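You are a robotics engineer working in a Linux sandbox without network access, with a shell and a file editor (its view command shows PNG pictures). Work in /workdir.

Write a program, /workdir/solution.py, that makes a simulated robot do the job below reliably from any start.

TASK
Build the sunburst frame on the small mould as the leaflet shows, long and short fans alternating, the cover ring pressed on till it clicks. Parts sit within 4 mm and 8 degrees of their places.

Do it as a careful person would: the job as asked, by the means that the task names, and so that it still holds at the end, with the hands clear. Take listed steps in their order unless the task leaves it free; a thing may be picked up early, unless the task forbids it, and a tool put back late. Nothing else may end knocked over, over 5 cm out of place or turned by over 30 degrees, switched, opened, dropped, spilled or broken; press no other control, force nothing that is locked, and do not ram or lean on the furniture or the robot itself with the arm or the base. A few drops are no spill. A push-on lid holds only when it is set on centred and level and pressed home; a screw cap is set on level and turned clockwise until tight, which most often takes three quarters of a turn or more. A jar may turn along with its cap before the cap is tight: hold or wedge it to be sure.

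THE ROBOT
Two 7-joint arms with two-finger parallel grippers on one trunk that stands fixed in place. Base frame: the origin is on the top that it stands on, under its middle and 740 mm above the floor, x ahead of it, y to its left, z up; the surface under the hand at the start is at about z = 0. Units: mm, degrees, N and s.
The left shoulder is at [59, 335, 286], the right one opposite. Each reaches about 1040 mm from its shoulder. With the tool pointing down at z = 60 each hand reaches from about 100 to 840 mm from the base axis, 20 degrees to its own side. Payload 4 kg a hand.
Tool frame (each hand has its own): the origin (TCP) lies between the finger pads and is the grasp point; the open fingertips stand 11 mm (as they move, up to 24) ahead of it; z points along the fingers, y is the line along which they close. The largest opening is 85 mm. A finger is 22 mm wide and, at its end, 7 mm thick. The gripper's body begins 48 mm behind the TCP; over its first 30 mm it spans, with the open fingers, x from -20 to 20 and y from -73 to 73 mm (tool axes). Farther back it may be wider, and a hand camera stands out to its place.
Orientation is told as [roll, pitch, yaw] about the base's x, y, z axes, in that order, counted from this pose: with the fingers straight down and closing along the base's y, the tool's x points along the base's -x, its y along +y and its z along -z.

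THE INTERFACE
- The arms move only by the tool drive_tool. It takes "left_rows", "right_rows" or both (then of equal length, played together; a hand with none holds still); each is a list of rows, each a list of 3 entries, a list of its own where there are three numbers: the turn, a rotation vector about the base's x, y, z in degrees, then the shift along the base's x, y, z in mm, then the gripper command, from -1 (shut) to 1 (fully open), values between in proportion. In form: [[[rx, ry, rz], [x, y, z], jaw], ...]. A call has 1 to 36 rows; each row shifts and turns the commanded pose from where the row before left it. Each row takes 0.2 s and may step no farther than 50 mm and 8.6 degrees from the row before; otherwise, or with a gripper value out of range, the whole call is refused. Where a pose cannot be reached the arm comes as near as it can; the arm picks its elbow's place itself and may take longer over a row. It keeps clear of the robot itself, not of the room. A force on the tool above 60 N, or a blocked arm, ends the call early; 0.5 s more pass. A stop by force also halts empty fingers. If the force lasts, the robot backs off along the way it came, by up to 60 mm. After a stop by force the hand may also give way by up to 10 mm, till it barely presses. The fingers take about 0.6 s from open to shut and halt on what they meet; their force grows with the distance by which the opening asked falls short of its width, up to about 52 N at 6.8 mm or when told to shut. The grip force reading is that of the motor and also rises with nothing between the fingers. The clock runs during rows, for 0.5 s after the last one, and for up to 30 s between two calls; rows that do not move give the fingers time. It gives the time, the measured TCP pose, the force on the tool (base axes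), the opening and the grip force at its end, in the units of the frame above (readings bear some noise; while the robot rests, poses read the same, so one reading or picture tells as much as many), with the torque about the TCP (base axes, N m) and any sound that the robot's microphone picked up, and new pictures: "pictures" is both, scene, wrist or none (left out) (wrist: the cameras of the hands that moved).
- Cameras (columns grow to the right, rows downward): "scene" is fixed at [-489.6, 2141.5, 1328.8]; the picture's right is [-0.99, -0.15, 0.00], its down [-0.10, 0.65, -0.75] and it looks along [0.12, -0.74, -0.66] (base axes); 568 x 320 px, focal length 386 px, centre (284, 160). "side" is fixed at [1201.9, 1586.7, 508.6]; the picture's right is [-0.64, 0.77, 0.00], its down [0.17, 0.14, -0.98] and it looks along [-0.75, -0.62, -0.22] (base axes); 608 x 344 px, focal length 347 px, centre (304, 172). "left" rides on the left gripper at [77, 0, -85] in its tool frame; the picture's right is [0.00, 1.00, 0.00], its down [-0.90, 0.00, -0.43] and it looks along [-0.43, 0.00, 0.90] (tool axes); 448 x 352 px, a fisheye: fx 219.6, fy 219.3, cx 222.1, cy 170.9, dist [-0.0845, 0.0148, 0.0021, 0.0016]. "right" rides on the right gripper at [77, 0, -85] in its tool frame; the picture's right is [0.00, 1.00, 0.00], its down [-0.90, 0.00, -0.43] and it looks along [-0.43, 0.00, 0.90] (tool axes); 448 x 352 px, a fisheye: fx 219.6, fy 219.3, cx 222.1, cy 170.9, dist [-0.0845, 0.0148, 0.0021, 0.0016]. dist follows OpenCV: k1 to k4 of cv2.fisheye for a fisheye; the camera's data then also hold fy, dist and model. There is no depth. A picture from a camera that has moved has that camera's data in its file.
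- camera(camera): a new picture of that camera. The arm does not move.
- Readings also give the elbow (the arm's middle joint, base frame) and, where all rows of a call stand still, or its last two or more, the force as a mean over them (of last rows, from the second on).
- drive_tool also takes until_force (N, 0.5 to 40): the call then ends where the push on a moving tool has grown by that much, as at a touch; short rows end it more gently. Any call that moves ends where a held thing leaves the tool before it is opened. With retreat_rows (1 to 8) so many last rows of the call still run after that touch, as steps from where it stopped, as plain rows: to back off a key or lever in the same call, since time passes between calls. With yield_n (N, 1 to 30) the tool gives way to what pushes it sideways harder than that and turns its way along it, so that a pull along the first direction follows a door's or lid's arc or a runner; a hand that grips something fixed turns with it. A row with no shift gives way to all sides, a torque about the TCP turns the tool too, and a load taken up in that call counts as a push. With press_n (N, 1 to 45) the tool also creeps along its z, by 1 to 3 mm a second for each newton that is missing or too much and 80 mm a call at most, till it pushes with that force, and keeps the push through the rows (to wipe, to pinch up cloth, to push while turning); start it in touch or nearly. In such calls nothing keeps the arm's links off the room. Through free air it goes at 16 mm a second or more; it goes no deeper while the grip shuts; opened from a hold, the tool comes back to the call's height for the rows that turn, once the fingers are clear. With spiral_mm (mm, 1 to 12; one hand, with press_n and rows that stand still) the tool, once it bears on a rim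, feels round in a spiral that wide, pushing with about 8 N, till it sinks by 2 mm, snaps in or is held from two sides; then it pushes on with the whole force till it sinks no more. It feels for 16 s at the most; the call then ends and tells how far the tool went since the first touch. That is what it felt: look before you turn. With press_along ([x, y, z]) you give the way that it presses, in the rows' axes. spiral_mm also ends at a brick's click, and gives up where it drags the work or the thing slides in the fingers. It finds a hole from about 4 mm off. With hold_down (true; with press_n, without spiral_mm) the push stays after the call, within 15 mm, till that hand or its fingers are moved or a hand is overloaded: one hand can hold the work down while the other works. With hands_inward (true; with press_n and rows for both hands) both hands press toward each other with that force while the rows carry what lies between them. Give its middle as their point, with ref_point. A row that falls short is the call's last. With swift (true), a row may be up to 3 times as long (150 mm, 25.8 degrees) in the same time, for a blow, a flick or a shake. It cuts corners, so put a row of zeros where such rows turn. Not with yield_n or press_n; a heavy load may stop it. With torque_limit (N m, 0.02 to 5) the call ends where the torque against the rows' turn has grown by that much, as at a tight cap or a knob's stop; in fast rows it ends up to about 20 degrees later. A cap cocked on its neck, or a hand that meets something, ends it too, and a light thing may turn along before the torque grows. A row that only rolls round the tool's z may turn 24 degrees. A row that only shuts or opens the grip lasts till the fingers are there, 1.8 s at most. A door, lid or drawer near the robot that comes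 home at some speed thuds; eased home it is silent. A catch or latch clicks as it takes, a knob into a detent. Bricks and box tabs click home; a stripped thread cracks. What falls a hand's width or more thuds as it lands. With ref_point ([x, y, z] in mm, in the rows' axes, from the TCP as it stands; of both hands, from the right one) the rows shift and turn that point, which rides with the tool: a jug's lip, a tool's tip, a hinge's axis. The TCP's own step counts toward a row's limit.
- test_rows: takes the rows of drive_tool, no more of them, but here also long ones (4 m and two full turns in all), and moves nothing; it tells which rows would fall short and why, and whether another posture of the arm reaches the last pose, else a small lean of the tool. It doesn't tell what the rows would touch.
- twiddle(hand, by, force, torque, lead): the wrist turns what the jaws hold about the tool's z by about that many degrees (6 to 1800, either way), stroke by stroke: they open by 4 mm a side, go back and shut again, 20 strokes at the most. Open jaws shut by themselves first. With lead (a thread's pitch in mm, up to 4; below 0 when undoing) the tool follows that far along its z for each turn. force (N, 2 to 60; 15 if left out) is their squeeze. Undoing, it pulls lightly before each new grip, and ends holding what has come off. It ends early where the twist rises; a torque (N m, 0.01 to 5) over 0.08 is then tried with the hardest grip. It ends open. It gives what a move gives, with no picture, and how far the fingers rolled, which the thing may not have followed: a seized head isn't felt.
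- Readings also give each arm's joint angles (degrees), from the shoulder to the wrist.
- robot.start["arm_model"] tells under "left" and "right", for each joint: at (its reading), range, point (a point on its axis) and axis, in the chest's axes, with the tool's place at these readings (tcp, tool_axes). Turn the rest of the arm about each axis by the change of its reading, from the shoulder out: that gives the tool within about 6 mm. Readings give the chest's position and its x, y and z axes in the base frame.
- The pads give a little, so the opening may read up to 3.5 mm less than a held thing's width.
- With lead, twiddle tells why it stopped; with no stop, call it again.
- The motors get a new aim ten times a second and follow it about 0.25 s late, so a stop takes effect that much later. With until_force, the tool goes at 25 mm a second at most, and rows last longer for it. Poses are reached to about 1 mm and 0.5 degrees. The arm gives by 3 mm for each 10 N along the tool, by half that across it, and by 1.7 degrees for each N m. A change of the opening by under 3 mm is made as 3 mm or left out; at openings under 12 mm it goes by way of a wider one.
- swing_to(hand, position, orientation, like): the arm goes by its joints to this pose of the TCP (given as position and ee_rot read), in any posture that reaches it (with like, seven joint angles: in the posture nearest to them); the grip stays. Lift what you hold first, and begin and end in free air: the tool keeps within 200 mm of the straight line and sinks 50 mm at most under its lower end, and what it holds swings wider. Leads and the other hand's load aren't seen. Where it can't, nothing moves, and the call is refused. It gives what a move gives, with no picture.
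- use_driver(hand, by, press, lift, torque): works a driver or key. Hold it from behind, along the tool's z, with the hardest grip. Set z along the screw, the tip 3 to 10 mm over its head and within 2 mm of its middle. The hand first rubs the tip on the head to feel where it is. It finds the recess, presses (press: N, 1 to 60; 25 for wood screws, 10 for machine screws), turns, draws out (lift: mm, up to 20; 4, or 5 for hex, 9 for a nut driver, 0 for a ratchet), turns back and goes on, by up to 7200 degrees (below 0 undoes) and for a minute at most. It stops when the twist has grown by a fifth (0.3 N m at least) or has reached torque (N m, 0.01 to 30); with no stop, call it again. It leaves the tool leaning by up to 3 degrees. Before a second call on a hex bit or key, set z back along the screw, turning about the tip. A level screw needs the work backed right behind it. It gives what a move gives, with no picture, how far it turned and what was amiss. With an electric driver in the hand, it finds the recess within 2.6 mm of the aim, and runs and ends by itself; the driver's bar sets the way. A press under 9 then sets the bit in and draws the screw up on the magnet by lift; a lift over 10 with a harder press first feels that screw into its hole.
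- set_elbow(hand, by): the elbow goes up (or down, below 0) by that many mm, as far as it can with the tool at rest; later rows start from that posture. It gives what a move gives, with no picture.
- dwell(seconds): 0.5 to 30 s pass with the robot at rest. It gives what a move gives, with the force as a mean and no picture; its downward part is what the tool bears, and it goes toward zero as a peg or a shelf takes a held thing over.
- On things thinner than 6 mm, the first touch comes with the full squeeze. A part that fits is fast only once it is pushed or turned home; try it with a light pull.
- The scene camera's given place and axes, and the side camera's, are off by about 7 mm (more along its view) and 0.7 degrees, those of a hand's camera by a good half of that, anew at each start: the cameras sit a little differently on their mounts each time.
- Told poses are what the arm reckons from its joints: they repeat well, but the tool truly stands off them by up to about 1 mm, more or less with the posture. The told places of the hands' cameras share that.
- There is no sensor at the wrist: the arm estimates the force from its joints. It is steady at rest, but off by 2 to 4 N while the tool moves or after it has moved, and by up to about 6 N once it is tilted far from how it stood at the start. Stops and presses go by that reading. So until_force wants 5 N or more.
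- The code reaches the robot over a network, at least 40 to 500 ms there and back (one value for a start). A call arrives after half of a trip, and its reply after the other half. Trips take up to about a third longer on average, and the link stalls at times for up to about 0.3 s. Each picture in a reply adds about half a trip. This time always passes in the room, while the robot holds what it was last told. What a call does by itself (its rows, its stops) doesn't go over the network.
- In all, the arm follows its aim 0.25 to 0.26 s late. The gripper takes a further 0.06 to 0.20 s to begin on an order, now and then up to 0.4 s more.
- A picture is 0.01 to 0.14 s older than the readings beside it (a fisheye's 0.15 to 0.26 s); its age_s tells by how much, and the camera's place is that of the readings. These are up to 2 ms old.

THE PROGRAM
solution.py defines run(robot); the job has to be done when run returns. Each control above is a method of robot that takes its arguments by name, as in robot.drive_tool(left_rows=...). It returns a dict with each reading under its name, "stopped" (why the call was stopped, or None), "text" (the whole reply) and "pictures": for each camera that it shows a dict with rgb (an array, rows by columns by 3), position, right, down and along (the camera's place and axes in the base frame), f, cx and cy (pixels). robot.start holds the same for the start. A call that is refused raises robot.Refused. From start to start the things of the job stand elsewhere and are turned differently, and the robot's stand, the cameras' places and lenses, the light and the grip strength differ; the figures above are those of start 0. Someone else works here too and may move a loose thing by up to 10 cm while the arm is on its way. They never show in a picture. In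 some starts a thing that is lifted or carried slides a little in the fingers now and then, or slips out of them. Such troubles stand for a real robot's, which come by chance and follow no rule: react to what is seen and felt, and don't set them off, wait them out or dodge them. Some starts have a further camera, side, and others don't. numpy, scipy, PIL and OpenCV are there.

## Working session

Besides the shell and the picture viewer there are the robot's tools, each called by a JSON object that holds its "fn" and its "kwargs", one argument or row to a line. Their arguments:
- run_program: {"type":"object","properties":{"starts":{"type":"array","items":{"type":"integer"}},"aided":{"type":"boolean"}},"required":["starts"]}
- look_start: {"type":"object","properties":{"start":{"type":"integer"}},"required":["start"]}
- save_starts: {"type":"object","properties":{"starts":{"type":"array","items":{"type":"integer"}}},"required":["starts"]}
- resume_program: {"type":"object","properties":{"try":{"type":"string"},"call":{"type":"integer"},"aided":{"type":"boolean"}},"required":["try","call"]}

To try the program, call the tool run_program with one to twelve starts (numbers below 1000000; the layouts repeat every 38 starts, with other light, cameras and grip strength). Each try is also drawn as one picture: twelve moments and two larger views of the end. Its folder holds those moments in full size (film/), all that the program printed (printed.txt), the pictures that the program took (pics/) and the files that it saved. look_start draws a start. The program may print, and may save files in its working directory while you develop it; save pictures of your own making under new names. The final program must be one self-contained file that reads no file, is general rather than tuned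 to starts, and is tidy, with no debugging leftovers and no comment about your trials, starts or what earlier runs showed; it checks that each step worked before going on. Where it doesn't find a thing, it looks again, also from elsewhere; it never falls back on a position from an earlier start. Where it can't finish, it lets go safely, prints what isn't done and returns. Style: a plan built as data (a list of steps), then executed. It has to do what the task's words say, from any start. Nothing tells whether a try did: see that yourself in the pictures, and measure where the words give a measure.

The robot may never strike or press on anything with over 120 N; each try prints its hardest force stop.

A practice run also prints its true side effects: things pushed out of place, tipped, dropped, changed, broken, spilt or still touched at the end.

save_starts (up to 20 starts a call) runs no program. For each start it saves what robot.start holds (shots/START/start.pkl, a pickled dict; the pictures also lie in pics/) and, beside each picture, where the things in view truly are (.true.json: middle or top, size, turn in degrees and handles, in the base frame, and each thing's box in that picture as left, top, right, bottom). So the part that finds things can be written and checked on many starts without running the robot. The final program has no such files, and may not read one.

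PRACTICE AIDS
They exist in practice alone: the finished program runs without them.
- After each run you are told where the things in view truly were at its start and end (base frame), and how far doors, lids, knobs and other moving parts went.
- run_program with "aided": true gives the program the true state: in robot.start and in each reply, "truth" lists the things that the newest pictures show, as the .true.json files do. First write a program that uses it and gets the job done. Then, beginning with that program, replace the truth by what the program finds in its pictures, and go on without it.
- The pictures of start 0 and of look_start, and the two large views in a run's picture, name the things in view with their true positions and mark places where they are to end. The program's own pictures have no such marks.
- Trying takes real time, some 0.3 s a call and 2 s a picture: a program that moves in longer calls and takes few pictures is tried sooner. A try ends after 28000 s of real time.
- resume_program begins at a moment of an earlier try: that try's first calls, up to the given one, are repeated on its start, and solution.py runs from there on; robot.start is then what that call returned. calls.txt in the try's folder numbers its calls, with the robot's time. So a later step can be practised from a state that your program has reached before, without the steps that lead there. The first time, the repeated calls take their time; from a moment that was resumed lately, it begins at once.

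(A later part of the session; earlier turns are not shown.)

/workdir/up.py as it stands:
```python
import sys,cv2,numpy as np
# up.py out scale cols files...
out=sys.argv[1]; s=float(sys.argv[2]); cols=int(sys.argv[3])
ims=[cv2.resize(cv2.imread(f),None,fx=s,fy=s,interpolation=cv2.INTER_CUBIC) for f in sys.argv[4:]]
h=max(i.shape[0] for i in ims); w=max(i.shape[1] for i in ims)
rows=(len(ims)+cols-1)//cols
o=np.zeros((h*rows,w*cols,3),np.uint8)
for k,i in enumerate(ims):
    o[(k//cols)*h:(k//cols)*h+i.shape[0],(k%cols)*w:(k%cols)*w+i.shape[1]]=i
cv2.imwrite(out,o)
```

View /workdir/v/a.png

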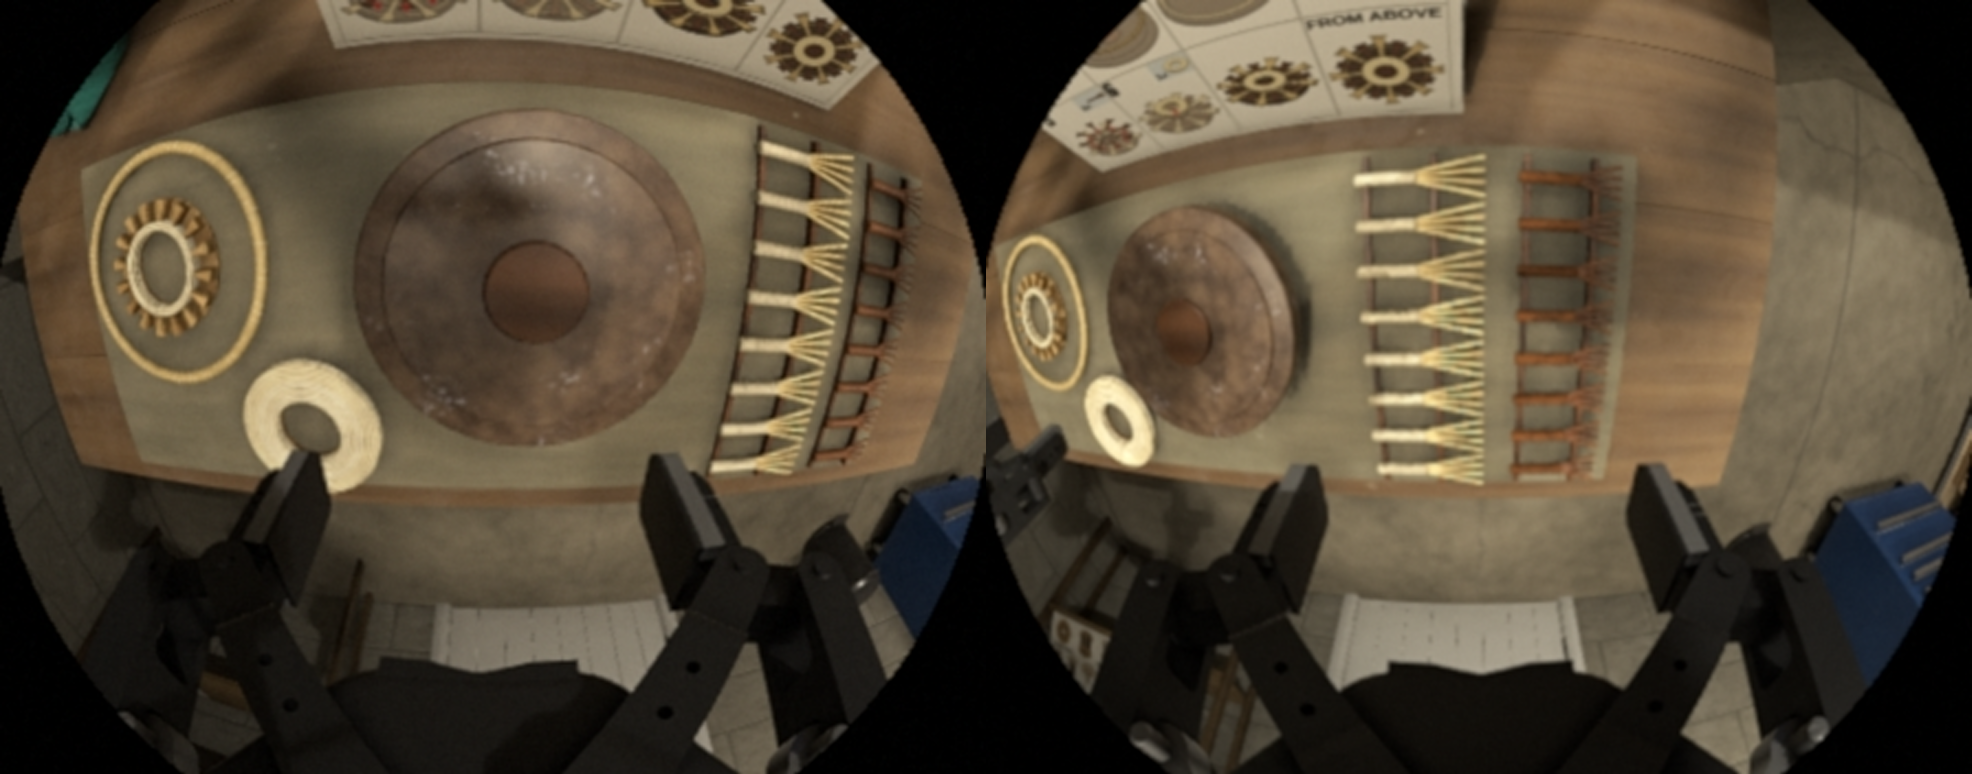

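```bash
cd /workdir; python3 up.py v/a.png 1.0 4 $(for s in 1 3 10 19 20 25 28 35; do echo shots/$s/pics/000_right.png shots/$s/pics/000_left.png; done); python3 - <<'E'
import cv2
a=cv2.imread('/workdir/shots/0/pics/000_side.png')[0:260,20:300]
b=cv2.imread('/workdir/shots/0/pics/000_scene.png')[0:160,110:290]
import numpy as np
a=cv2.resize(a,None,fx=3,fy=3,interpolation=cv2.INTER_CUBIC); b=cv2.resize(b,(878,780),interpolation=cv2.INTER_CUBIC)
cv2.imwrite('/workdir/v/b.png',np.hstack([a,b]))
E
```

```text
(no output)
```

View /workdir/v/a.png

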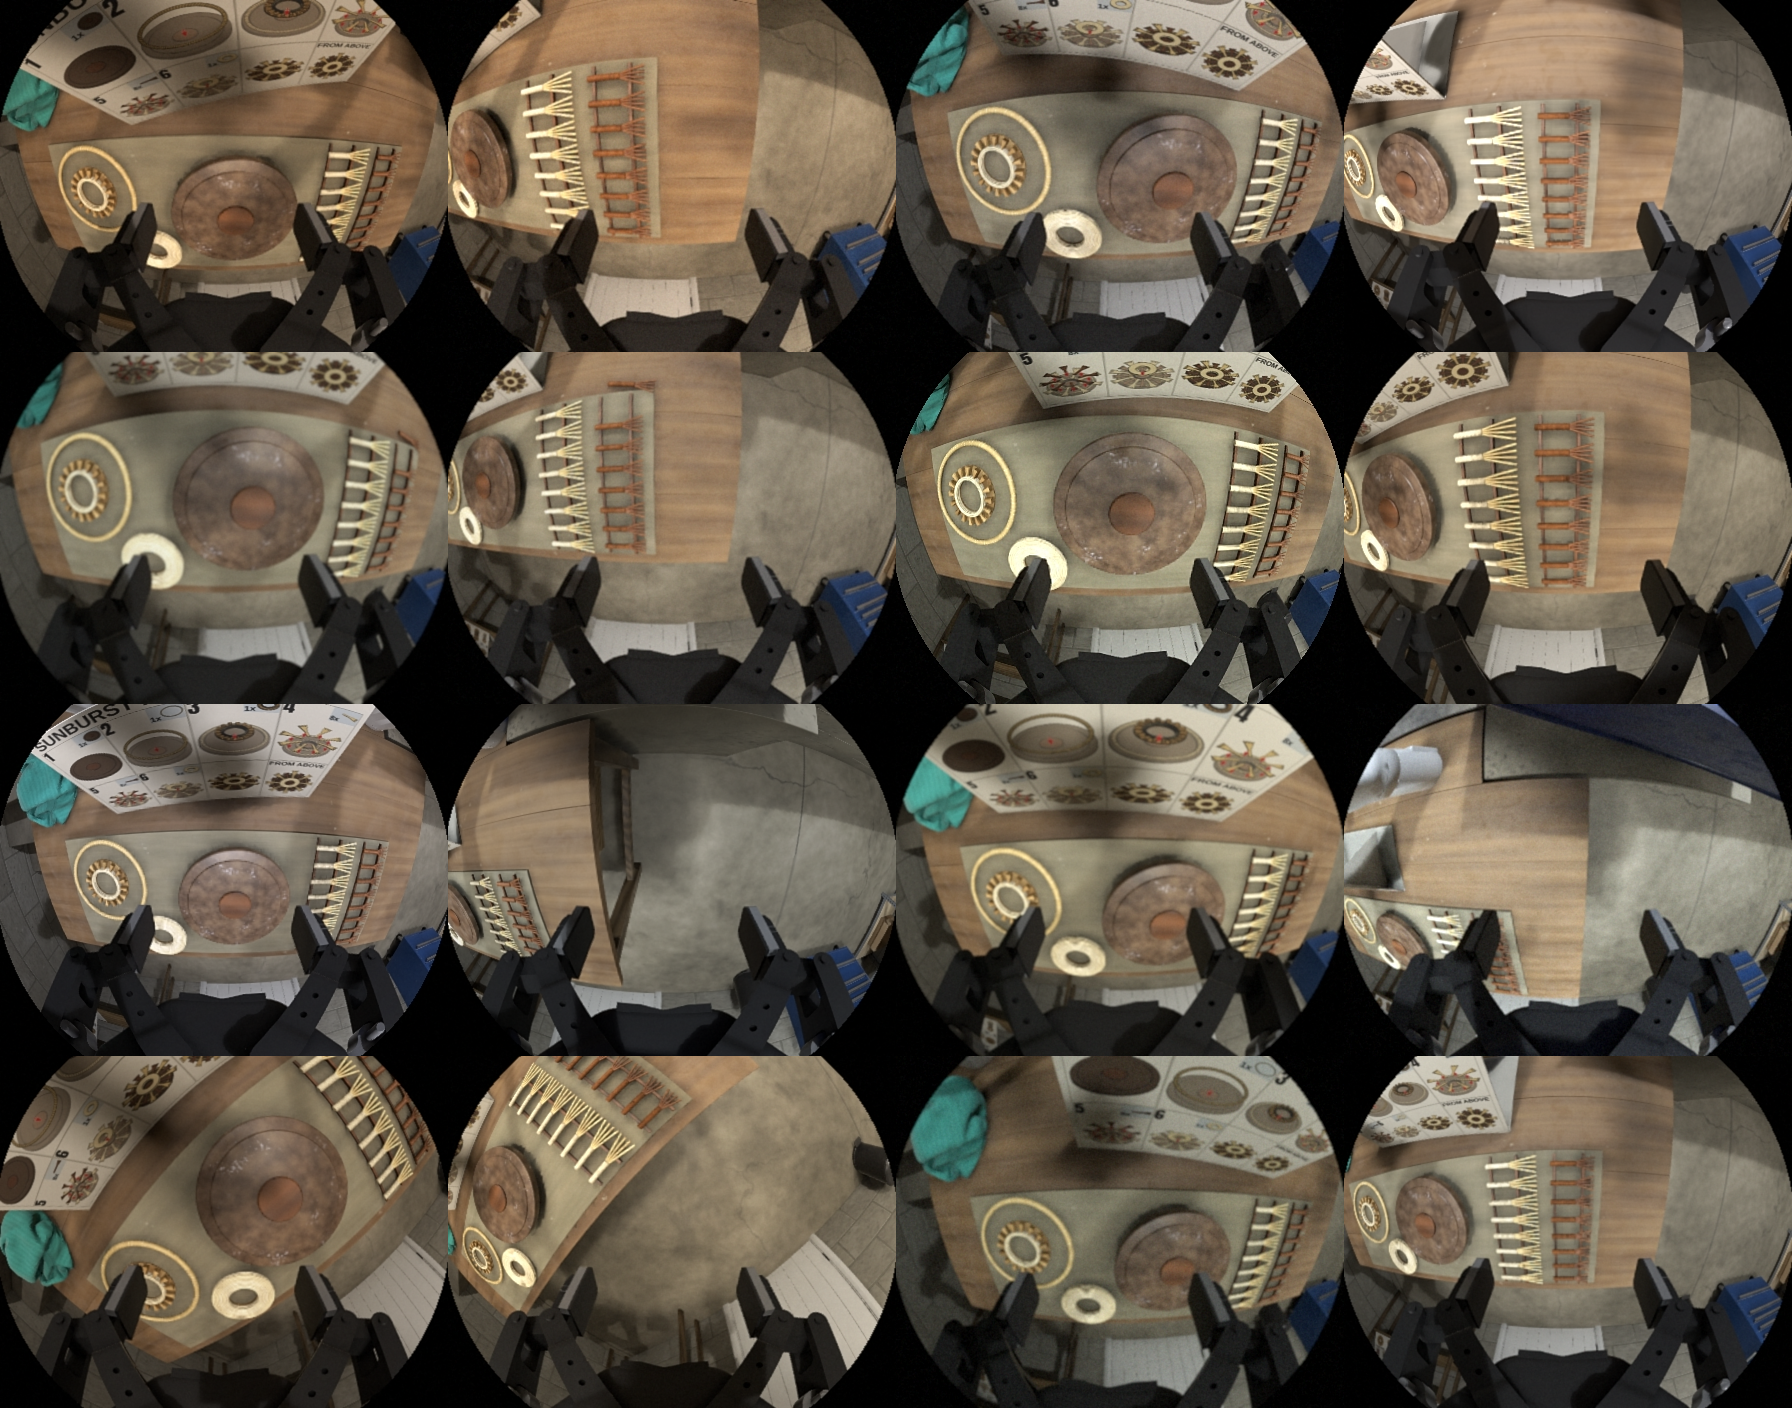

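View /workdir/v/b.png

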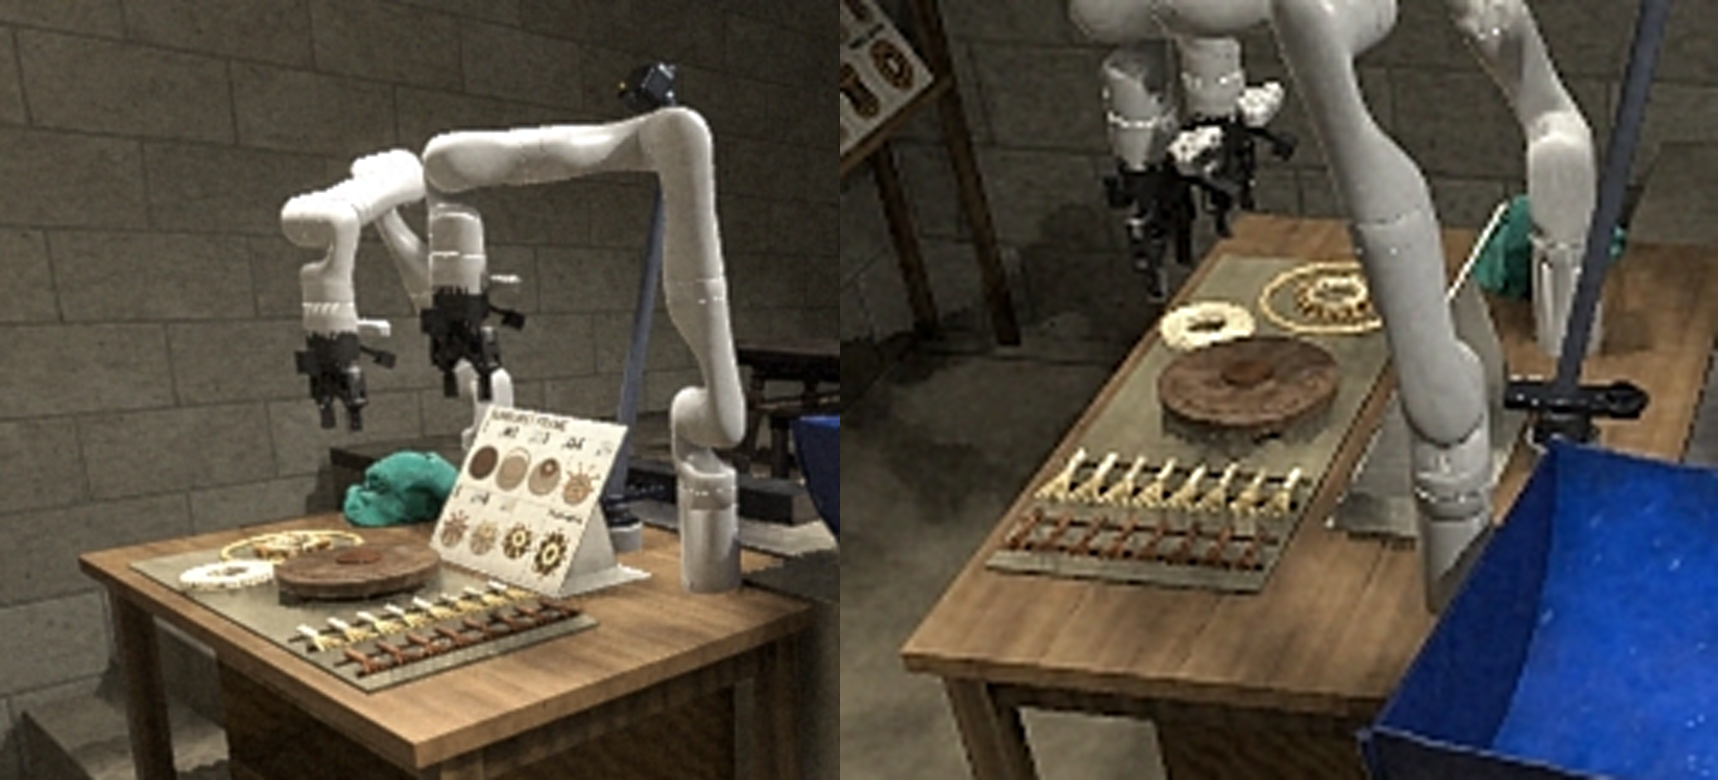

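```bash
cd /workdir; cat > lib0.py <<'E'
import numpy as np, cv2, pickle, json
from scipy.spatial.transform import Rotation as Rot
R0 = np.diag([-1.0, 1.0, -1.0])
def tool_rot(rpy): return Rot.from_euler('xyz', rpy, degrees=True).as_matrix() @ R0
def rot_rpy(R): return Rot.from_matrix(R @ R0).as_euler('xyz', degrees=True)
def project(cam, P):
    P = np.asarray(P, float); d = P - np.asarray(cam['position'])
    x, y, z = d @ np.asarray(cam['right']), d @ np.asarray(cam['down']), d @ np.asarray(cam['along'])
    if cam.get('model') != 'fisheye':
        return np.stack([cam['cx'] + cam['f'] * x / z, cam['cy'] + cam['f'] * y / z], -1)
    r = np.hypot(x, y) + 1e-9; t = np.arctan2(r, z); k = cam['dist']; t2 = t * t
    s = t * (1 + t2 * (k[0] + t2 * (k[1] + t2 * (k[2] + t2 * k[3])))) / r
    return np.stack([cam['cx'] + cam['f'] * x * s, cam['cy'] + cam['fy'] * y * s], -1)
def ray(cam, uv):
    uv = np.asarray(uv, float)
    x = (uv[..., 0] - cam['cx']) / cam['f']; y = (uv[..., 1] - cam['cy']) / cam.get('fy', cam['f'])
    if cam.get('model') != 'fisheye':
        z = np.ones_like(x)
    else:
        rd = np.hypot(x, y) + 1e-9; t = rd.copy(); k = cam['dist']
        for _ in range(12):
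            t2 = t * t; t = rd / (1 + t2 * (k[0] + t2 * (k[1] + t2 * (k[2] + t2 * k[3]))))
        x, y, z = x * np.sin(t) / rd, y * np.sin(t) / rd, np.cos(t)
    d = x[..., None] * np.asarray(cam['right']) + y[..., None] * np.asarray(cam['down']) + z[..., None] * np.asarray(cam['along'])
    return d / np.linalg.norm(d, axis=-1, keepdims=True)
def on_plane(cam, uv, z):
    d = ray(cam, uv); p = np.asarray(cam['position'])
    return p + d * ((z - p[2]) / d[..., 2])[..., None]
def ortho(cam, c, half, z, res=0.5, yaw=0):
    hx, hy = (half, half) if np.isscalar(half) else half
    a = np.arange(-hx, hx + 1e-6, res); b = np.arange(-hy, hy + 1e-6, res)
    A, B = np.meshgrid(a, b, indexing='ij'); cs, sn = np.cos(np.radians(yaw)), np.sin(np.radians(yaw))
    P = np.stack([c[0] + cs * A - sn * B, c[1] + sn * A + cs * B, np.full_like(A, z)], -1)
    uv = project(cam, P).astype(np.float32)
    return cv2.remap(cam['rgb'], uv[..., 0], uv[..., 1], cv2.INTER_CUBIC)
def load(png):
    cam = json.load(open(png[:-4] + '.json')); cam['rgb'] = cv2.imread(png)[..., ::-1].copy(); return cam
def save(fn, rgb): cv2.imwrite(fn, np.ascontiguousarray(rgb[..., ::-1]))
class Bot:
    def __init__(s, robot):
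        s.r = robot; s.last = robot.start
        s.p = {h: np.array(robot.start[h + '_position'], float) for h in ('left', 'right')}
        s.R = {h: tool_rot(robot.start[h + '_ee_rot']) for h in ('left', 'right')}
        s.jaw = {h: np.clip(robot.start[h+'_opening']/42.5-1,-1,1) for h in ('left','right')}
    def rows(s, h, p=None, rpy=None, jaw=None, step=40, rstep=8, R=None):
        p = s.p[h] if p is None else np.array(p, float)
        R = (s.R[h] if rpy is None else tool_rot(rpy)) if R is None else R
        jaw = s.jaw[h] if jaw is None else jaw / 42.5 - 1
        rv = Rot.from_matrix(R @ s.R[h].T).as_rotvec(degrees=True); d = p - s.p[h]
        n = int(max(1, np.ceil(np.linalg.norm(d) / step), np.ceil(np.linalg.norm(rv) / rstep)))
        s.p[h], s.R[h], s.jaw[h] = p, R, jaw
        return [[(rv / n).tolist(), (d / n).tolist(), float(jaw)]] * n
    def go(s, h, p=None, rpy=None, jaw=None, step=40, rstep=8, pic=None, R=None, hold=0, **kw):
        rows = s.rows(h, p, rpy, jaw, step, rstep, R)
        rows = rows + [[[0,0,0],[0,0,0],rows[-1][2]]]*hold
        for i in range(0, len(rows), 36):
            s.last = s.r.drive_tool(**{h + '_rows': rows[i:i + 36]}, pictures='none', **kw)
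            if s.last['stopped']: break
        L = s.last
        print(h, 'want', s.p[h].round(1), 'got', L[h + '_position'], L[h + '_ee_rot'], 'F', L[h + '_ft_force'], 'open', L[h + '_opening'], L[h+'_grasp_force'], 'J', L[h + '_joint angles'], 't', L['time'], L['stopped'])
        if L['stopped']:
            s.p[h] = np.array(L[h + '_position'], float)
        if pic: return s.r.camera(camera=h)['pictures'][h]
        return L
E
python3 - <<'E'
import sys; sys.path.insert(0,'/workdir')
from lib0 import *
c=load('/workdir/shots/0/pics/000_right.png')
print(on_plane(c,[[152,21],[377,49]],5))
print(on_plane(c,[[243,133]],70), on_plane(c,[[142,194]],15))
c=load('/workdir/shots/1/pics/000_right.png')
print(on_plane(c,[[132,124],[349,88]],5))
def tri(ca,ua,cb,ub):
    A=np.zeros((3,3));b=np.zeros(3)
    for c,u in((ca,ua),(cb,ub)):
        d=ray(c,u);M=np.eye(3)-np.outer(d,d);A+=M;b+=M@np.array(c['position'])
    return np.linalg.solve(A,b)
r=load('/workdir/shots/0/pics/000_right.png');l=load('/workdir/shots/0/pics/000_left.png')
print(tri(r,[243,133],l,[(1185-986)/2.2,336/2.2]), tri(r,[377,49],l,[(1463-986)/2.2,112/2.2]))
E
```

```text
[[ 264.93704589 -215.68299196    5.        ]
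 [ 272.97204536  206.67504468    5.        ]]
[[452.1453312  -71.70551803  70.        ]] [[ 584.53948436 -255.157448     15.        ]]
[[ 376.49320858 -210.09797414    5.        ]
 [ 296.71641161  197.97516307    5.        ]]
[461.68208911 -69.43450685  52.95393442] [278.47519445 202.14180239  10.54398071]
```

```bash
cd /workdir; cat > exp1.py <<'E'
def run(robot):
    b = Bot(robot)
    b.go('left', [400, 420, 340])
    b.go('right', [470, -70, 280], [0, 0, -90])
    b.go('right', [470, -70, 280], [0, 0, -179])
    n = 0
    def shot(name):
        c = robot.camera(camera='right')['pictures']['right']
        pickle.dump(c, open(name + '.pkl', 'wb'))
    def campose(cp, pitch):
        R = Rot.from_euler('y', pitch, degrees=True).as_matrix() @ tool_rot([0, 0, -179])
        return np.array(cp) - R @ np.array([77, 0, -85]), R
    for cp in ([480, 0, 290],):
        p, R = campose(cp, 30); b.go('right', p, R=R, hold=2); shot('leaf%d' % n); n += 1
    for cp in ([380, -130, 270], [380, -30, 270], [380, 70, 270], [380, 150, 270],[430, 150, 185],[430, 60, 185],[430, -40, 185],[430, -130, 185]):
        p, R = campose(cp, 30); b.go('right', p, R=R, hold=2); shot('leaf%d' % n); n += 1
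E
cat lib0.py exp1.py > solution.py
```

```text
(no output)
```

{"fn": "run_program", "kwargs": {
  "starts": [0],
  "aided": true
}}

```text
start 0: the program ran to its end; ended at 24 s after 21 calls; force stops 0; side effects: none; picture: runs/003_start0/film.png
truly, at the start (base frame, mm): outer hoop middle [428.0, -392.0, 15.0], turned 90.0 degrees; slotted ring middle [428.0, -392.0, 18.0], turned 90.0 degrees; long ray fan middle [627.0, 166.0, 22.0], turned 90.0 degrees; long ray fan middle [585.0, 166.0, 22.0], turned 90.0 degrees; long ray fan middle [543.0, 166.0, 22.0], turned 90.0 degrees; long ray fan middle [501.0, 166.0, 22.0], turned 90.0 degrees; long ray fan middle [459.0, 166.0, 22.0], turned 90.0 degrees; long ray fan middle [417.0, 166.0, 22.0], turned 90.0 degrees; long ray fan middle [375.0, 166.0, 22.0], turned 90.0 degrees; long ray fan middle [333.0, 166.0, 22.0], turned 90.0 degrees; short ray fan middle [627.0, 296.0, 22.0], turned 90.0 degrees; short ray fan middle [585.0, 296.0, 22.0], turned 90.0 degrees; short ray fan middle [543.0, 296.0, 22.0], turned 90.0 degrees; short ray fan middle [501.0, 296.0, 22.0], turned 90.0 degrees; short ray fan middle [459.0, 296.0, 22.0], turned 90.0 degrees; short ray fan middle [417.0, 296.0, 22.0], turned 90.0 degrees
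truly, at the end (base frame, mm): outer hoop middle [428.0, -392.0, 15.0], turned 90.0 degrees; slotted ring middle [428.0, -392.0, 18.0], turned 90.0 degrees; long ray fan middle [627.0, 166.0, 22.0], turned 90.0 degrees; long ray fan middle [585.0, 166.0, 22.0], turned 90.0 degrees; long ray fan middle [543.0, 166.0, 22.0], turned 90.0 degrees; long ray fan middle [501.0, 166.0, 22.0], turned 90.0 degrees; long ray fan middle [459.0, 166.0, 22.0], turned 90.0 degrees; long ray fan middle [417.0, 166.0, 22.0], turned 90.0 degrees; long ray fan middle [375.0, 166.0, 22.0], turned 90.0 degrees; long ray fan middle [333.0, 166.0, 22.0], turned 90.0 degrees; short ray fan middle [627.0, 296.0, 22.0], turned 90.0 degrees; short ray fan middle [585.0, 296.0, 22.0], turned 90.0 degrees; short ray fan middle [543.0, 296.0, 22.0], turned 90.0 degrees; short ray fan middle [501.0, 296.0, 22.0], turned 90.0 degrees; short ray fan middle [459.0, 296.0, 22.0], turned 90.0 degrees; short ray fan middle [417.0, 296.0, 22.0], turned 90.0 degrees
left want [400. 420. 340.] got [400.6, 420.5, 340.7] [-0.1, -0.1, 0.0] F [0.1, 0.5, -1.0] open 85.3 0.1 J [-71.9, 18.2, -75.0, 92.7, 17.6, 82.7, 175.4] t 2.3 None
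right want [470. -70. 280.] got [469.2, -69.5, 280.7] [0.1, 0.0, -90.0] F [-1.2, -0.6, 0.5] open 85.3 0.0 J [25.3, 25.9, -11.1, 78.4, 5.0, 76.1, 53.4] t 5.3 None
right want [470. -70. 280.] got [469.3, -69.8, 280.1] [0.1, 0.1, -179.3] F [-0.1, -0.7, 0.9] open 85.3 0.0 J [37.0, 25.2, 7.3, 79.0, -3.1, 75.9, -28.9] t 8.3 None
right want [370.8  -1.3 254.9] got [370.8, -1.5, 255.3] [-0.6, -29.8, -178.9] F [1.5, 0.3, 0.3] open 85.3 0.0 J [36.8, 39.3, 3.3, 66.8, -18.4, 99.0, -31.6] t 10.1 None
right want [ 270.8 -131.3  234.9] got [270.0, -130.9, 235.1] [-0.5, -29.9, -178.8] F [1.5, 0.2, 1.3] open 85.3 0.1 J [31.3, 21.4, 3.8, 102.3, -14.7, 83.8, -21.2] t 12.2 None
right want [270.8 -31.3 234.9] got [270.3, -31.1, 235.4] [-0.5, -30.0, -178.8] F [0.6, 0.6, 0.4] open 85.3 0.0 J [39.6, 28.0, 0.5, 91.2, -18.5, 85.2, -32.4] t 13.9 None
right want [270.8  68.7 234.9] got [270.1, 69.2, 235.2] [-0.5, -30.0, -178.8] F [0.9, 0.4, 0.3] open 85.3 0.1 J [46.7, 36.6, -1.3, 75.9, -20.9, 88.7, -42.4] t 15.6 None
right want [270.8 148.7 234.9] got [270.3, 148.7, 235.4] [-0.5, -30.0, -178.8] F [1.0, 0.4, 0.5] open 85.3 0.0 J [51.7, 45.2, -2.0, 59.4, -22.2, 94.1, -50.2] t 17.1 None
right want [320.8 148.7 149.9] got [320.7, 148.7, 150.1] [-0.5, -30.0, -178.8] F [1.0, 0.3, 0.7] open 85.3 0.1 J [49.0, 54.2, 0.0, 57.0, -22.1, 89.6, -43.7] t 18.9 None
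right want [320.8  58.7 149.9] got [320.5, 59.0, 150.2] [-0.5, -30.0, -178.8] F [0.4, 0.2, 1.1] open 85.3 0.1 J [43.1, 45.5, 0.1, 75.7, -20.2, 82.2, -35.0] t 20.6 None
right want [320.8 -41.3 149.9] got [319.7, -40.9, 150.6] [-0.5, -29.9, -178.8] F [0.6, 0.8, 0.7] open 85.3 0.0 J [35.4, 38.3, 1.0, 90.6, -17.4, 77.2, -25.6] t 22.3 None
right want [ 320.8 -131.3  149.9] got [319.8, -131.1, 150.2] [-0.5, -30.0, -178.8] F [1.1, 0.0, 1.5] open 85.3 0.0 J [27.3, 33.6, 2.7, 100.3, -14.0, 74.3, -16.5] t 24.0 None
```

```bash
cd /workdir; ls runs/003_start0 runs/003_start0/pics; python3 - <<'E'
import sys; sys.path.insert(0,'/workdir')
from lib0 import *
ims=[]
for n in range(9):
    c=pickle.load(open(f'/workdir/runs/003_start0/leaf{n}.pkl','rb'))
    ims.append(cv2.resize(c['rgb'][::-1,::-1],None,fx=1.3,fy=1.3,interpolation=cv2.INTER_CUBIC))
save('/workdir/v/a.png',np.vstack([np.hstack(ims[i:i+3]) for i in (0,3,6)]))
E
```

```text
runs/003_start0:
calls.txt
film
film.png
leaf0.pkl
leaf1.pkl
leaf2.pkl
leaf3.pkl
leaf4.pkl
leaf5.pkl
leaf6.pkl
leaf7.pkl
leaf8.pkl
pics
printed.txt
solution.py

runs/003_start0/pics:
000_left.json
000_left.png
000_right.json
000_right.png
000_scene.json
000_scene.png
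000_side.json
000_side.png
006_right.json
006_right.png
009_right.json
009_right.png
011_right.json
011_right.png
013_right.json
013_right.png
015_right.json
015_right.png
018_right.json
018_right.png
020_right.json
020_right.png
023_right.json
023_right.png
025_right.json
025_right.png
```

View /workdir/v/a.png

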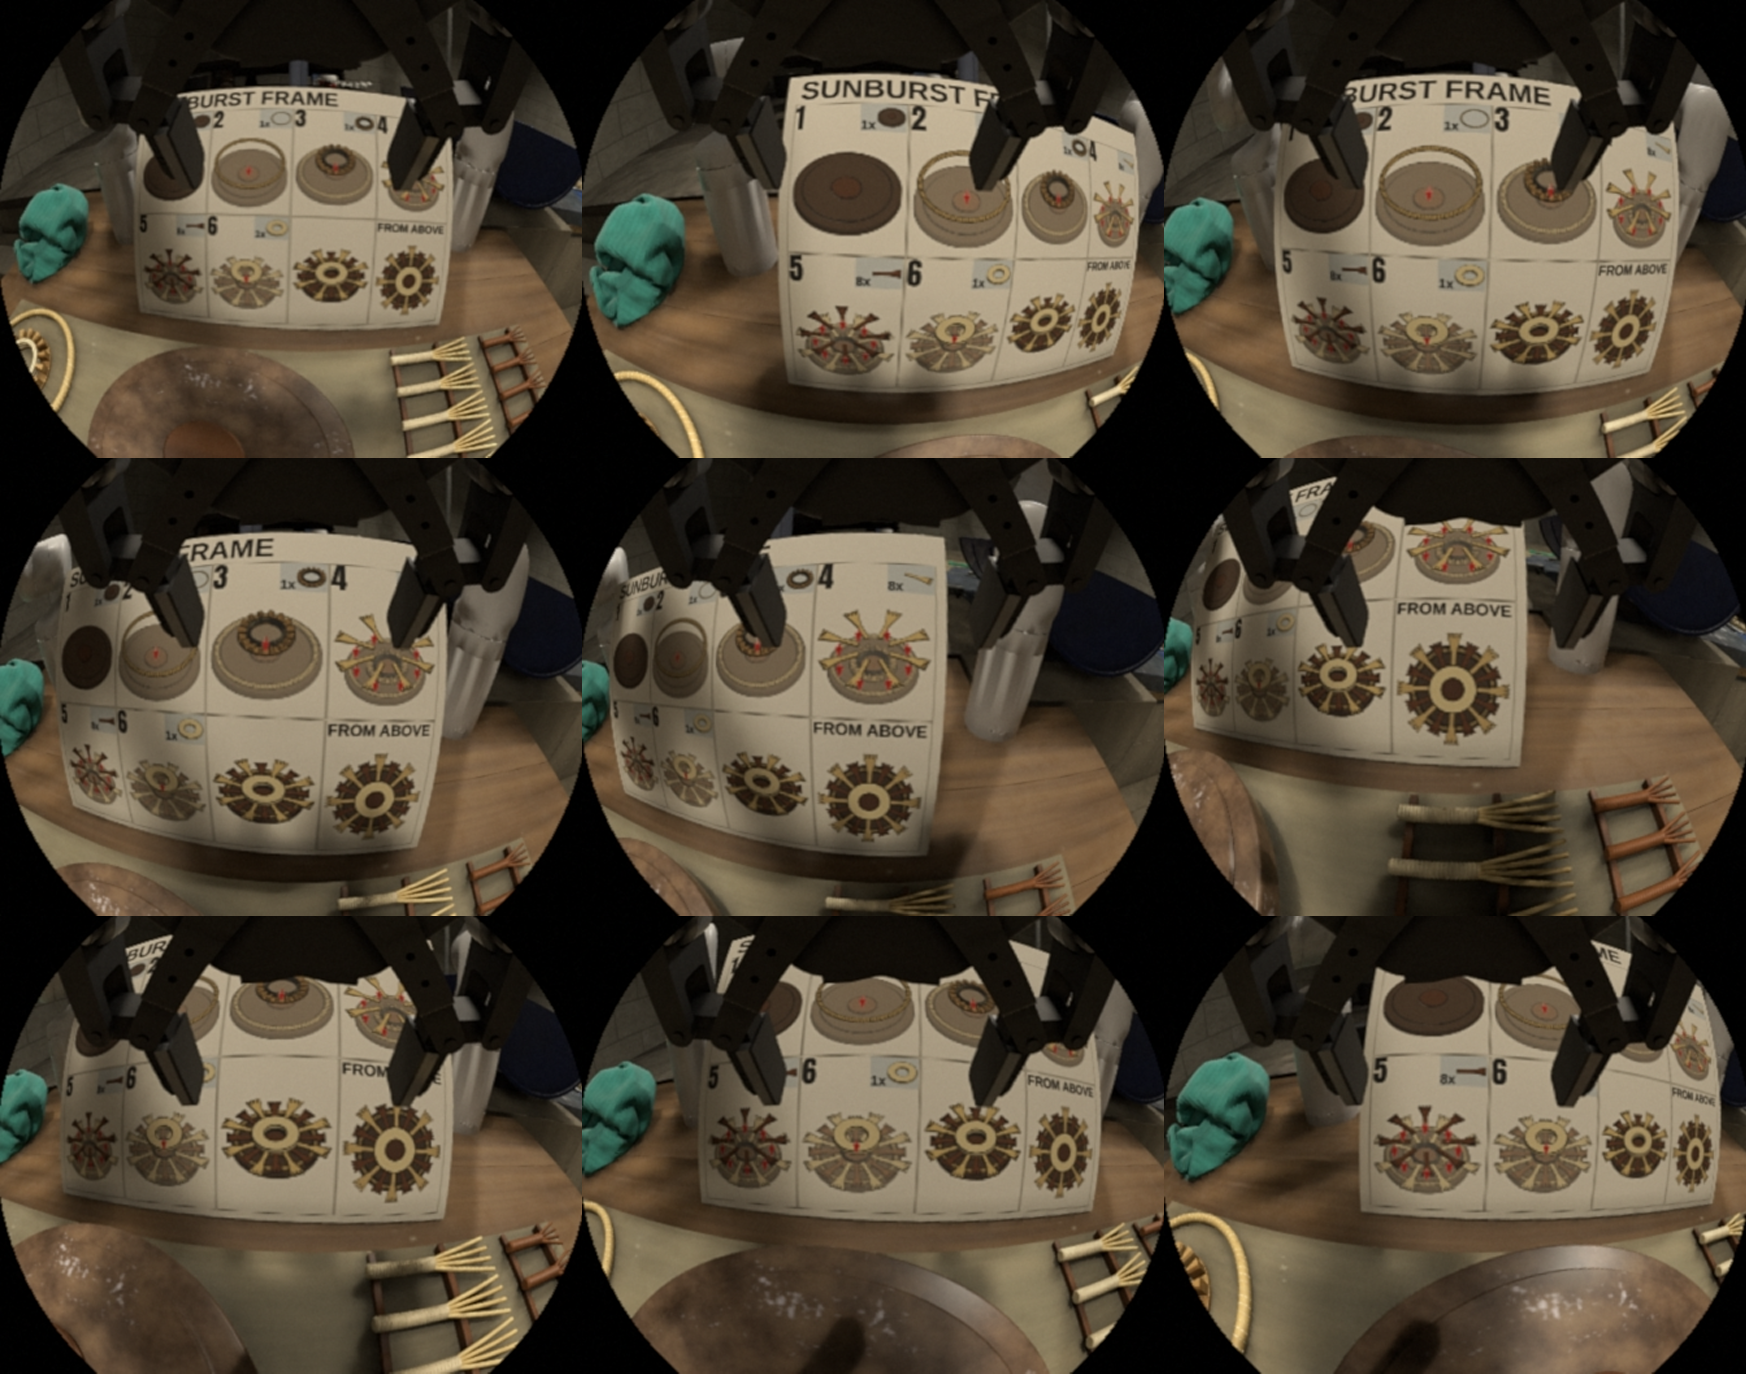

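```bash
cd /workdir; cat >> lib0.py <<'E'
def tri(*pairs):
    A=np.zeros((3,3));b=np.zeros(3)
    for c,u in pairs:
        d=ray(c,u);M=np.eye(3)-np.outer(d,d);A+=M;b+=M@np.array(c['position'])
    return np.linalg.solve(A,b)
E
python3 - <<'E'
import sys; sys.path.insert(0,'/workdir')
from lib0 import *
C=[pickle.load(open(f'/workdir/runs/003_start0/leaf{n}.pkl','rb')) for n in range(9)]
def px(n,x,y):
    x-= (n%3)*582; y-=(n//3)*458
    return (C[n],[447-(x+.5)/1.3+.5,351-(y+.5)/1.3+.5])
print('BL',tri(px(1,787,383),px(8,1360,1211),px(6,62,1192),px(3,72,806)))
print('BR',tri(px(4,928,855),px(5,1520,766),px(7,1094,1209),px(2,1650,372)))
print('TR',tri(px(4,945,537),px(3,417,544),px(1,1137,122)))
print('TL',tri(px(1,790,76),px(4,622,572),px(3,68,572)))
E
```

```text
BL [ 266.80572029 -216.91741384    5.71434308]
BR [275.53035542 203.29583272   3.52224948]
TR [131.0934384  195.62319789 268.3164763 ]
TL [ 105.18135736 -215.6620949   269.03729299]
```

```bash
cd /workdir; cat > exp1.py <<'E'
def run(robot):
    b = Bot(robot)
    def shot(name,h='right'):
        c = robot.camera(camera=h)['pictures'][h]
        pickle.dump(c, open(name + '.pkl', 'wb'))
    def look(name, h, target, dist, yaw=0, pitch=0):
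        R = Rot.from_euler('z', yaw, degrees=True).as_matrix() @ tool_rot([0, pitch, 0])
        al = R @ np.array([-0.43,0,0.903]) ; al = R @ np.array([-0.2,0,0.98])
        cp = np.array(target) - al*dist
        b.go(h, cp - R @ np.array([77, 0, -85]), R=R, hold=2); shot(name,h)
    # fans
    look('long0','left',[480,166,25],150)
    look('long1','left',[480,166,25],150,90)
    look('long2','left',[333,166,25],150,0,-35)
    look('short0','left',[480,296,25],150)
    look('short1','left',[480,296,25],150,90)
    look('short2','left',[333,296,25],150,0,-35)
    b.go('left', [400, 420, 340],[0,0,0])
    look('mould0','right',[461,-70,55],250)
    look('mould1','right',[461,-70,55],160)
    look('mould2','right',[461,-70,55],200,-90,0)
    b.go('right', [500, -300, 200],[0,0,0])
    look('cover0','right',[585,-255,20],150)
    look('cover1','right',[585,-255,20],170,0,-40)
    look('ring0','right',[428,-392,25],135)
    look('ring1','right',[428,-392,25],170,0,-40)
    look('ring2','right',[428,-392,25],135,-90)
    look('ring3','right',[428,-392,25],220,-90)
    b.go('right', [470, -70, 280], [0, 0, -90])
    b.go('right', [470, -70, 280], [0, 0, -179])
    O=np.array([267,-217,5.]);u=np.array([.02,1,0]);v=np.array([-.5,.01,.866]);nn=np.array([.866,-.02,.5])
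    R = Rot.from_euler('y', 55, degrees=True).as_matrix() @ tool_rot([0, 0, -179])
    b.go('right',[330,-70,250],R=R)
    for k,(uu,vv) in enumerate([(58,190),(160,190),(260,190),(362,190),(362,65),(260,65),(160,65),(58,65)]):
        cp=O+u*uu+v*(vv-10)+nn*120
        b.go('right', cp - R @ np.array([77, 0, -85]), R=R, hold=2); shot('p%d'%k)
E
cat lib0.py exp1.py > solution.py
```

```text
(no output)
```

{"fn": "run_program", "kwargs": {
  "starts": [0]
}}

```text
start 0: the program ran to its end; ended at 72 s after 51 calls; force stops 0; side effects: none; picture: runs/004_start0/film.png
truly, at the start (base frame, mm): outer hoop middle [428.0, -392.0, 15.0], turned 90.0 degrees; slotted ring middle [428.0, -392.0, 18.0], turned 90.0 degrees; long ray fan middle [627.0, 166.0, 22.0], turned 90.0 degrees; long ray fan middle [585.0, 166.0, 22.0], turned 90.0 degrees; long ray fan middle [543.0, 166.0, 22.0], turned 90.0 degrees; long ray fan middle [501.0, 166.0, 22.0], turned 90.0 degrees; long ray fan middle [459.0, 166.0, 22.0], turned 90.0 degrees; long ray fan middle [417.0, 166.0, 22.0], turned 90.0 degrees; long ray fan middle [375.0, 166.0, 22.0], turned 90.0 degrees; long ray fan middle [333.0, 166.0, 22.0], turned 90.0 degrees; short ray fan middle [627.0, 296.0, 22.0], turned 90.0 degrees; short ray fan middle [585.0, 296.0, 22.0], turned 90.0 degrees; short ray fan middle [543.0, 296.0, 22.0], turned 90.0 degrees; short ray fan middle [501.0, 296.0, 22.0], turned 90.0 degrees; short ray fan middle [459.0, 296.0, 22.0], turned 90.0 degrees; short ray fan middle [417.0, 296.0, 22.0], turned 90.0 degrees
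truly, at the end (base frame, mm): outer hoop middle [428.0, -392.0, 15.0], turned 90.0 degrees; slotted ring middle [428.0, -392.0, 18.0], turned 90.0 degrees; long ray fan middle [627.0, 166.0, 22.0], turned 90.0 degrees; long ray fan middle [585.0, 166.0, 22.0], turned 90.0 degrees; long ray fan middle [543.0, 166.0, 22.0], turned 90.0 degrees; long ray fan middle [501.0, 166.0, 22.0], turned 90.0 degrees; long ray fan middle [459.0, 166.0, 22.0], turned 90.0 degrees; long ray fan middle [417.0, 166.0, 22.0], turned 90.0 degrees; long ray fan middle [375.0, 166.0, 22.0], turned 90.0 degrees; long ray fan middle [333.0, 166.0, 22.0], turned 90.0 degrees; short ray fan middle [627.0, 296.0, 22.0], turned 90.0 degrees; short ray fan middle [585.0, 296.0, 22.0], turned 90.0 degrees; short ray fan middle [543.0, 296.0, 22.0], turned 90.0 degrees; short ray fan middle [501.0, 296.0, 22.0], turned 90.0 degrees; short ray fan middle [459.0, 296.0, 22.0], turned 90.0 degrees; short ray fan middle [417.0, 296.0, 22.0], turned 90.0 degrees
, 0.1, 0.0] F [-0.3, -0.6, 0.0] open 85.3 0.0 J [-32.1, 39.4, -34.4, 108.7, 32.0, 41.9, 159.2] t 40.2 None
right want [ 408.5 -392.   115.1] got [425.9, -392.7, 104.3] [0.2, -29.0, 0.0] F [-1.7, -1.4, -0.2] open 85.3 0.1 J [-18.5, 20.7, -2.1, 145.1, 29.1, -15.5, 166.7] t 42.5 None
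right want [ 428.  -442.    72.3] got [445.6, -441.7, 61.0] [0.0, 11.1, -90.0] F [-0.5, 0.2, -0.4] open 85.3 0.1 J [-32.5, 36.9, -12.0, 109.9, -5.1, 38.1, 116.7] t 46.3 None
right want [ 428.  -425.   155.6] got [446.2, -424.6, 144.2] [0.0, 11.1, -89.9] F [-0.5, -0.8, -0.1] open 85.3 0.2 J [-30.5, 27.0, -12.0, 106.6, -6.5, 50.8, 114.0] t 48.0 None
right want [470. -70. 280.] got [488.3, -71.1, 268.4] [0.0, 11.0, -89.9] F [-0.1, -0.8, 0.1] open 85.3 0.0 J [12.8, 25.8, -18.6, 83.1, -1.8, 67.0, 61.4] t 51.5 None
right want [470. -70. 280.] got [487.9, -70.6, 268.3] [-0.1, 11.2, -179.0] F [-0.2, -1.0, 0.2] open 85.3 0.0 J [37.7, 21.3, 4.1, 88.5, 5.1, 60.9, -35.2] t 54.5 None
right want [330. -70. 250.] got [347.4, -70.6, 238.4] [-1.1, -43.6, -178.4] F [0.5, 1.4, 1.8] open 85.3 0.0 J [26.3, 42.0, -1.7, 73.8, -18.3, 103.5, -24.7] t 56.5 None
right want [ 168.3 -160.9  235.2] got [186.4, -161.1, 222.7] [-1.3, -43.8, -178.3] F [0.9, 0.6, 0.6] open 85.3 0.1 J [23.9, 22.9, -2.9, 113.5, -17.4, 84.2, -17.6] t 59.2 None
right want [170.3 -58.9 235.2] got [188.3, -58.5, 223.4] [-1.3, -43.8, -178.4] F [0.3, 0.5, 1.2] open 85.3 0.1 J [33.5, 29.0, -6.7, 102.8, -23.6, 84.6, -29.2] t 60.9 None
right want [172.3  41.1 235.2] got [190.4, 41.4, 223.4] [-1.2, -43.8, -178.3] F [1.2, 0.2, 0.7] open 85.3 0.0 J [41.6, 36.6, -8.7, 88.4, -27.0, 86.6, -39.5] t 62.6 None
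right want [174.4 143.1 235.2] got [192.9, 143.2, 223.1] [-1.2, -43.8, -178.4] F [1.3, -0.3, 0.8] open 85.3 0.0 J [49.6, 46.2, -8.0, 69.1, -29.6, 91.7, -49.0] t 64.5 None
right want [236.9 141.8 126.9] got [255.6, 141.8, 114.3] [-1.3, -43.8, -178.4] F [2.1, 0.2, 1.4] open 85.3 0.1 J [45.9, 58.8, -6.6, 63.7, -27.0, 88.2, -41.3] t 66.4 None
right want [234.8  39.8 126.9] got [253.2, 40.3, 114.8] [-1.3, -43.8, -178.3] F [1.3, 0.5, 1.3] open 85.3 0.1 J [38.6, 50.4, -6.2, 83.5, -24.4, 80.9, -31.3] t 68.1 None
right want [232.8 -60.2 126.9] got [251.0, -59.9, 114.8] [-1.0, -43.7, -178.7] F [1.6, 0.2, 1.2] open 85.3 0.0 J [30.5, 44.5, -4.7, 97.8, -20.7, 76.3, -22.0] t 69.8 None
right want [ 230.8 -162.2  126.9] got [248.7, -161.7, 114.7] [-1.0, -43.7, -178.6] F [0.7, 0.1, 2.0] open 85.3 0.0 J [21.8, 40.3, -0.9, 108.2, -15.6, 73.4, -11.6] t 71.5 None
```

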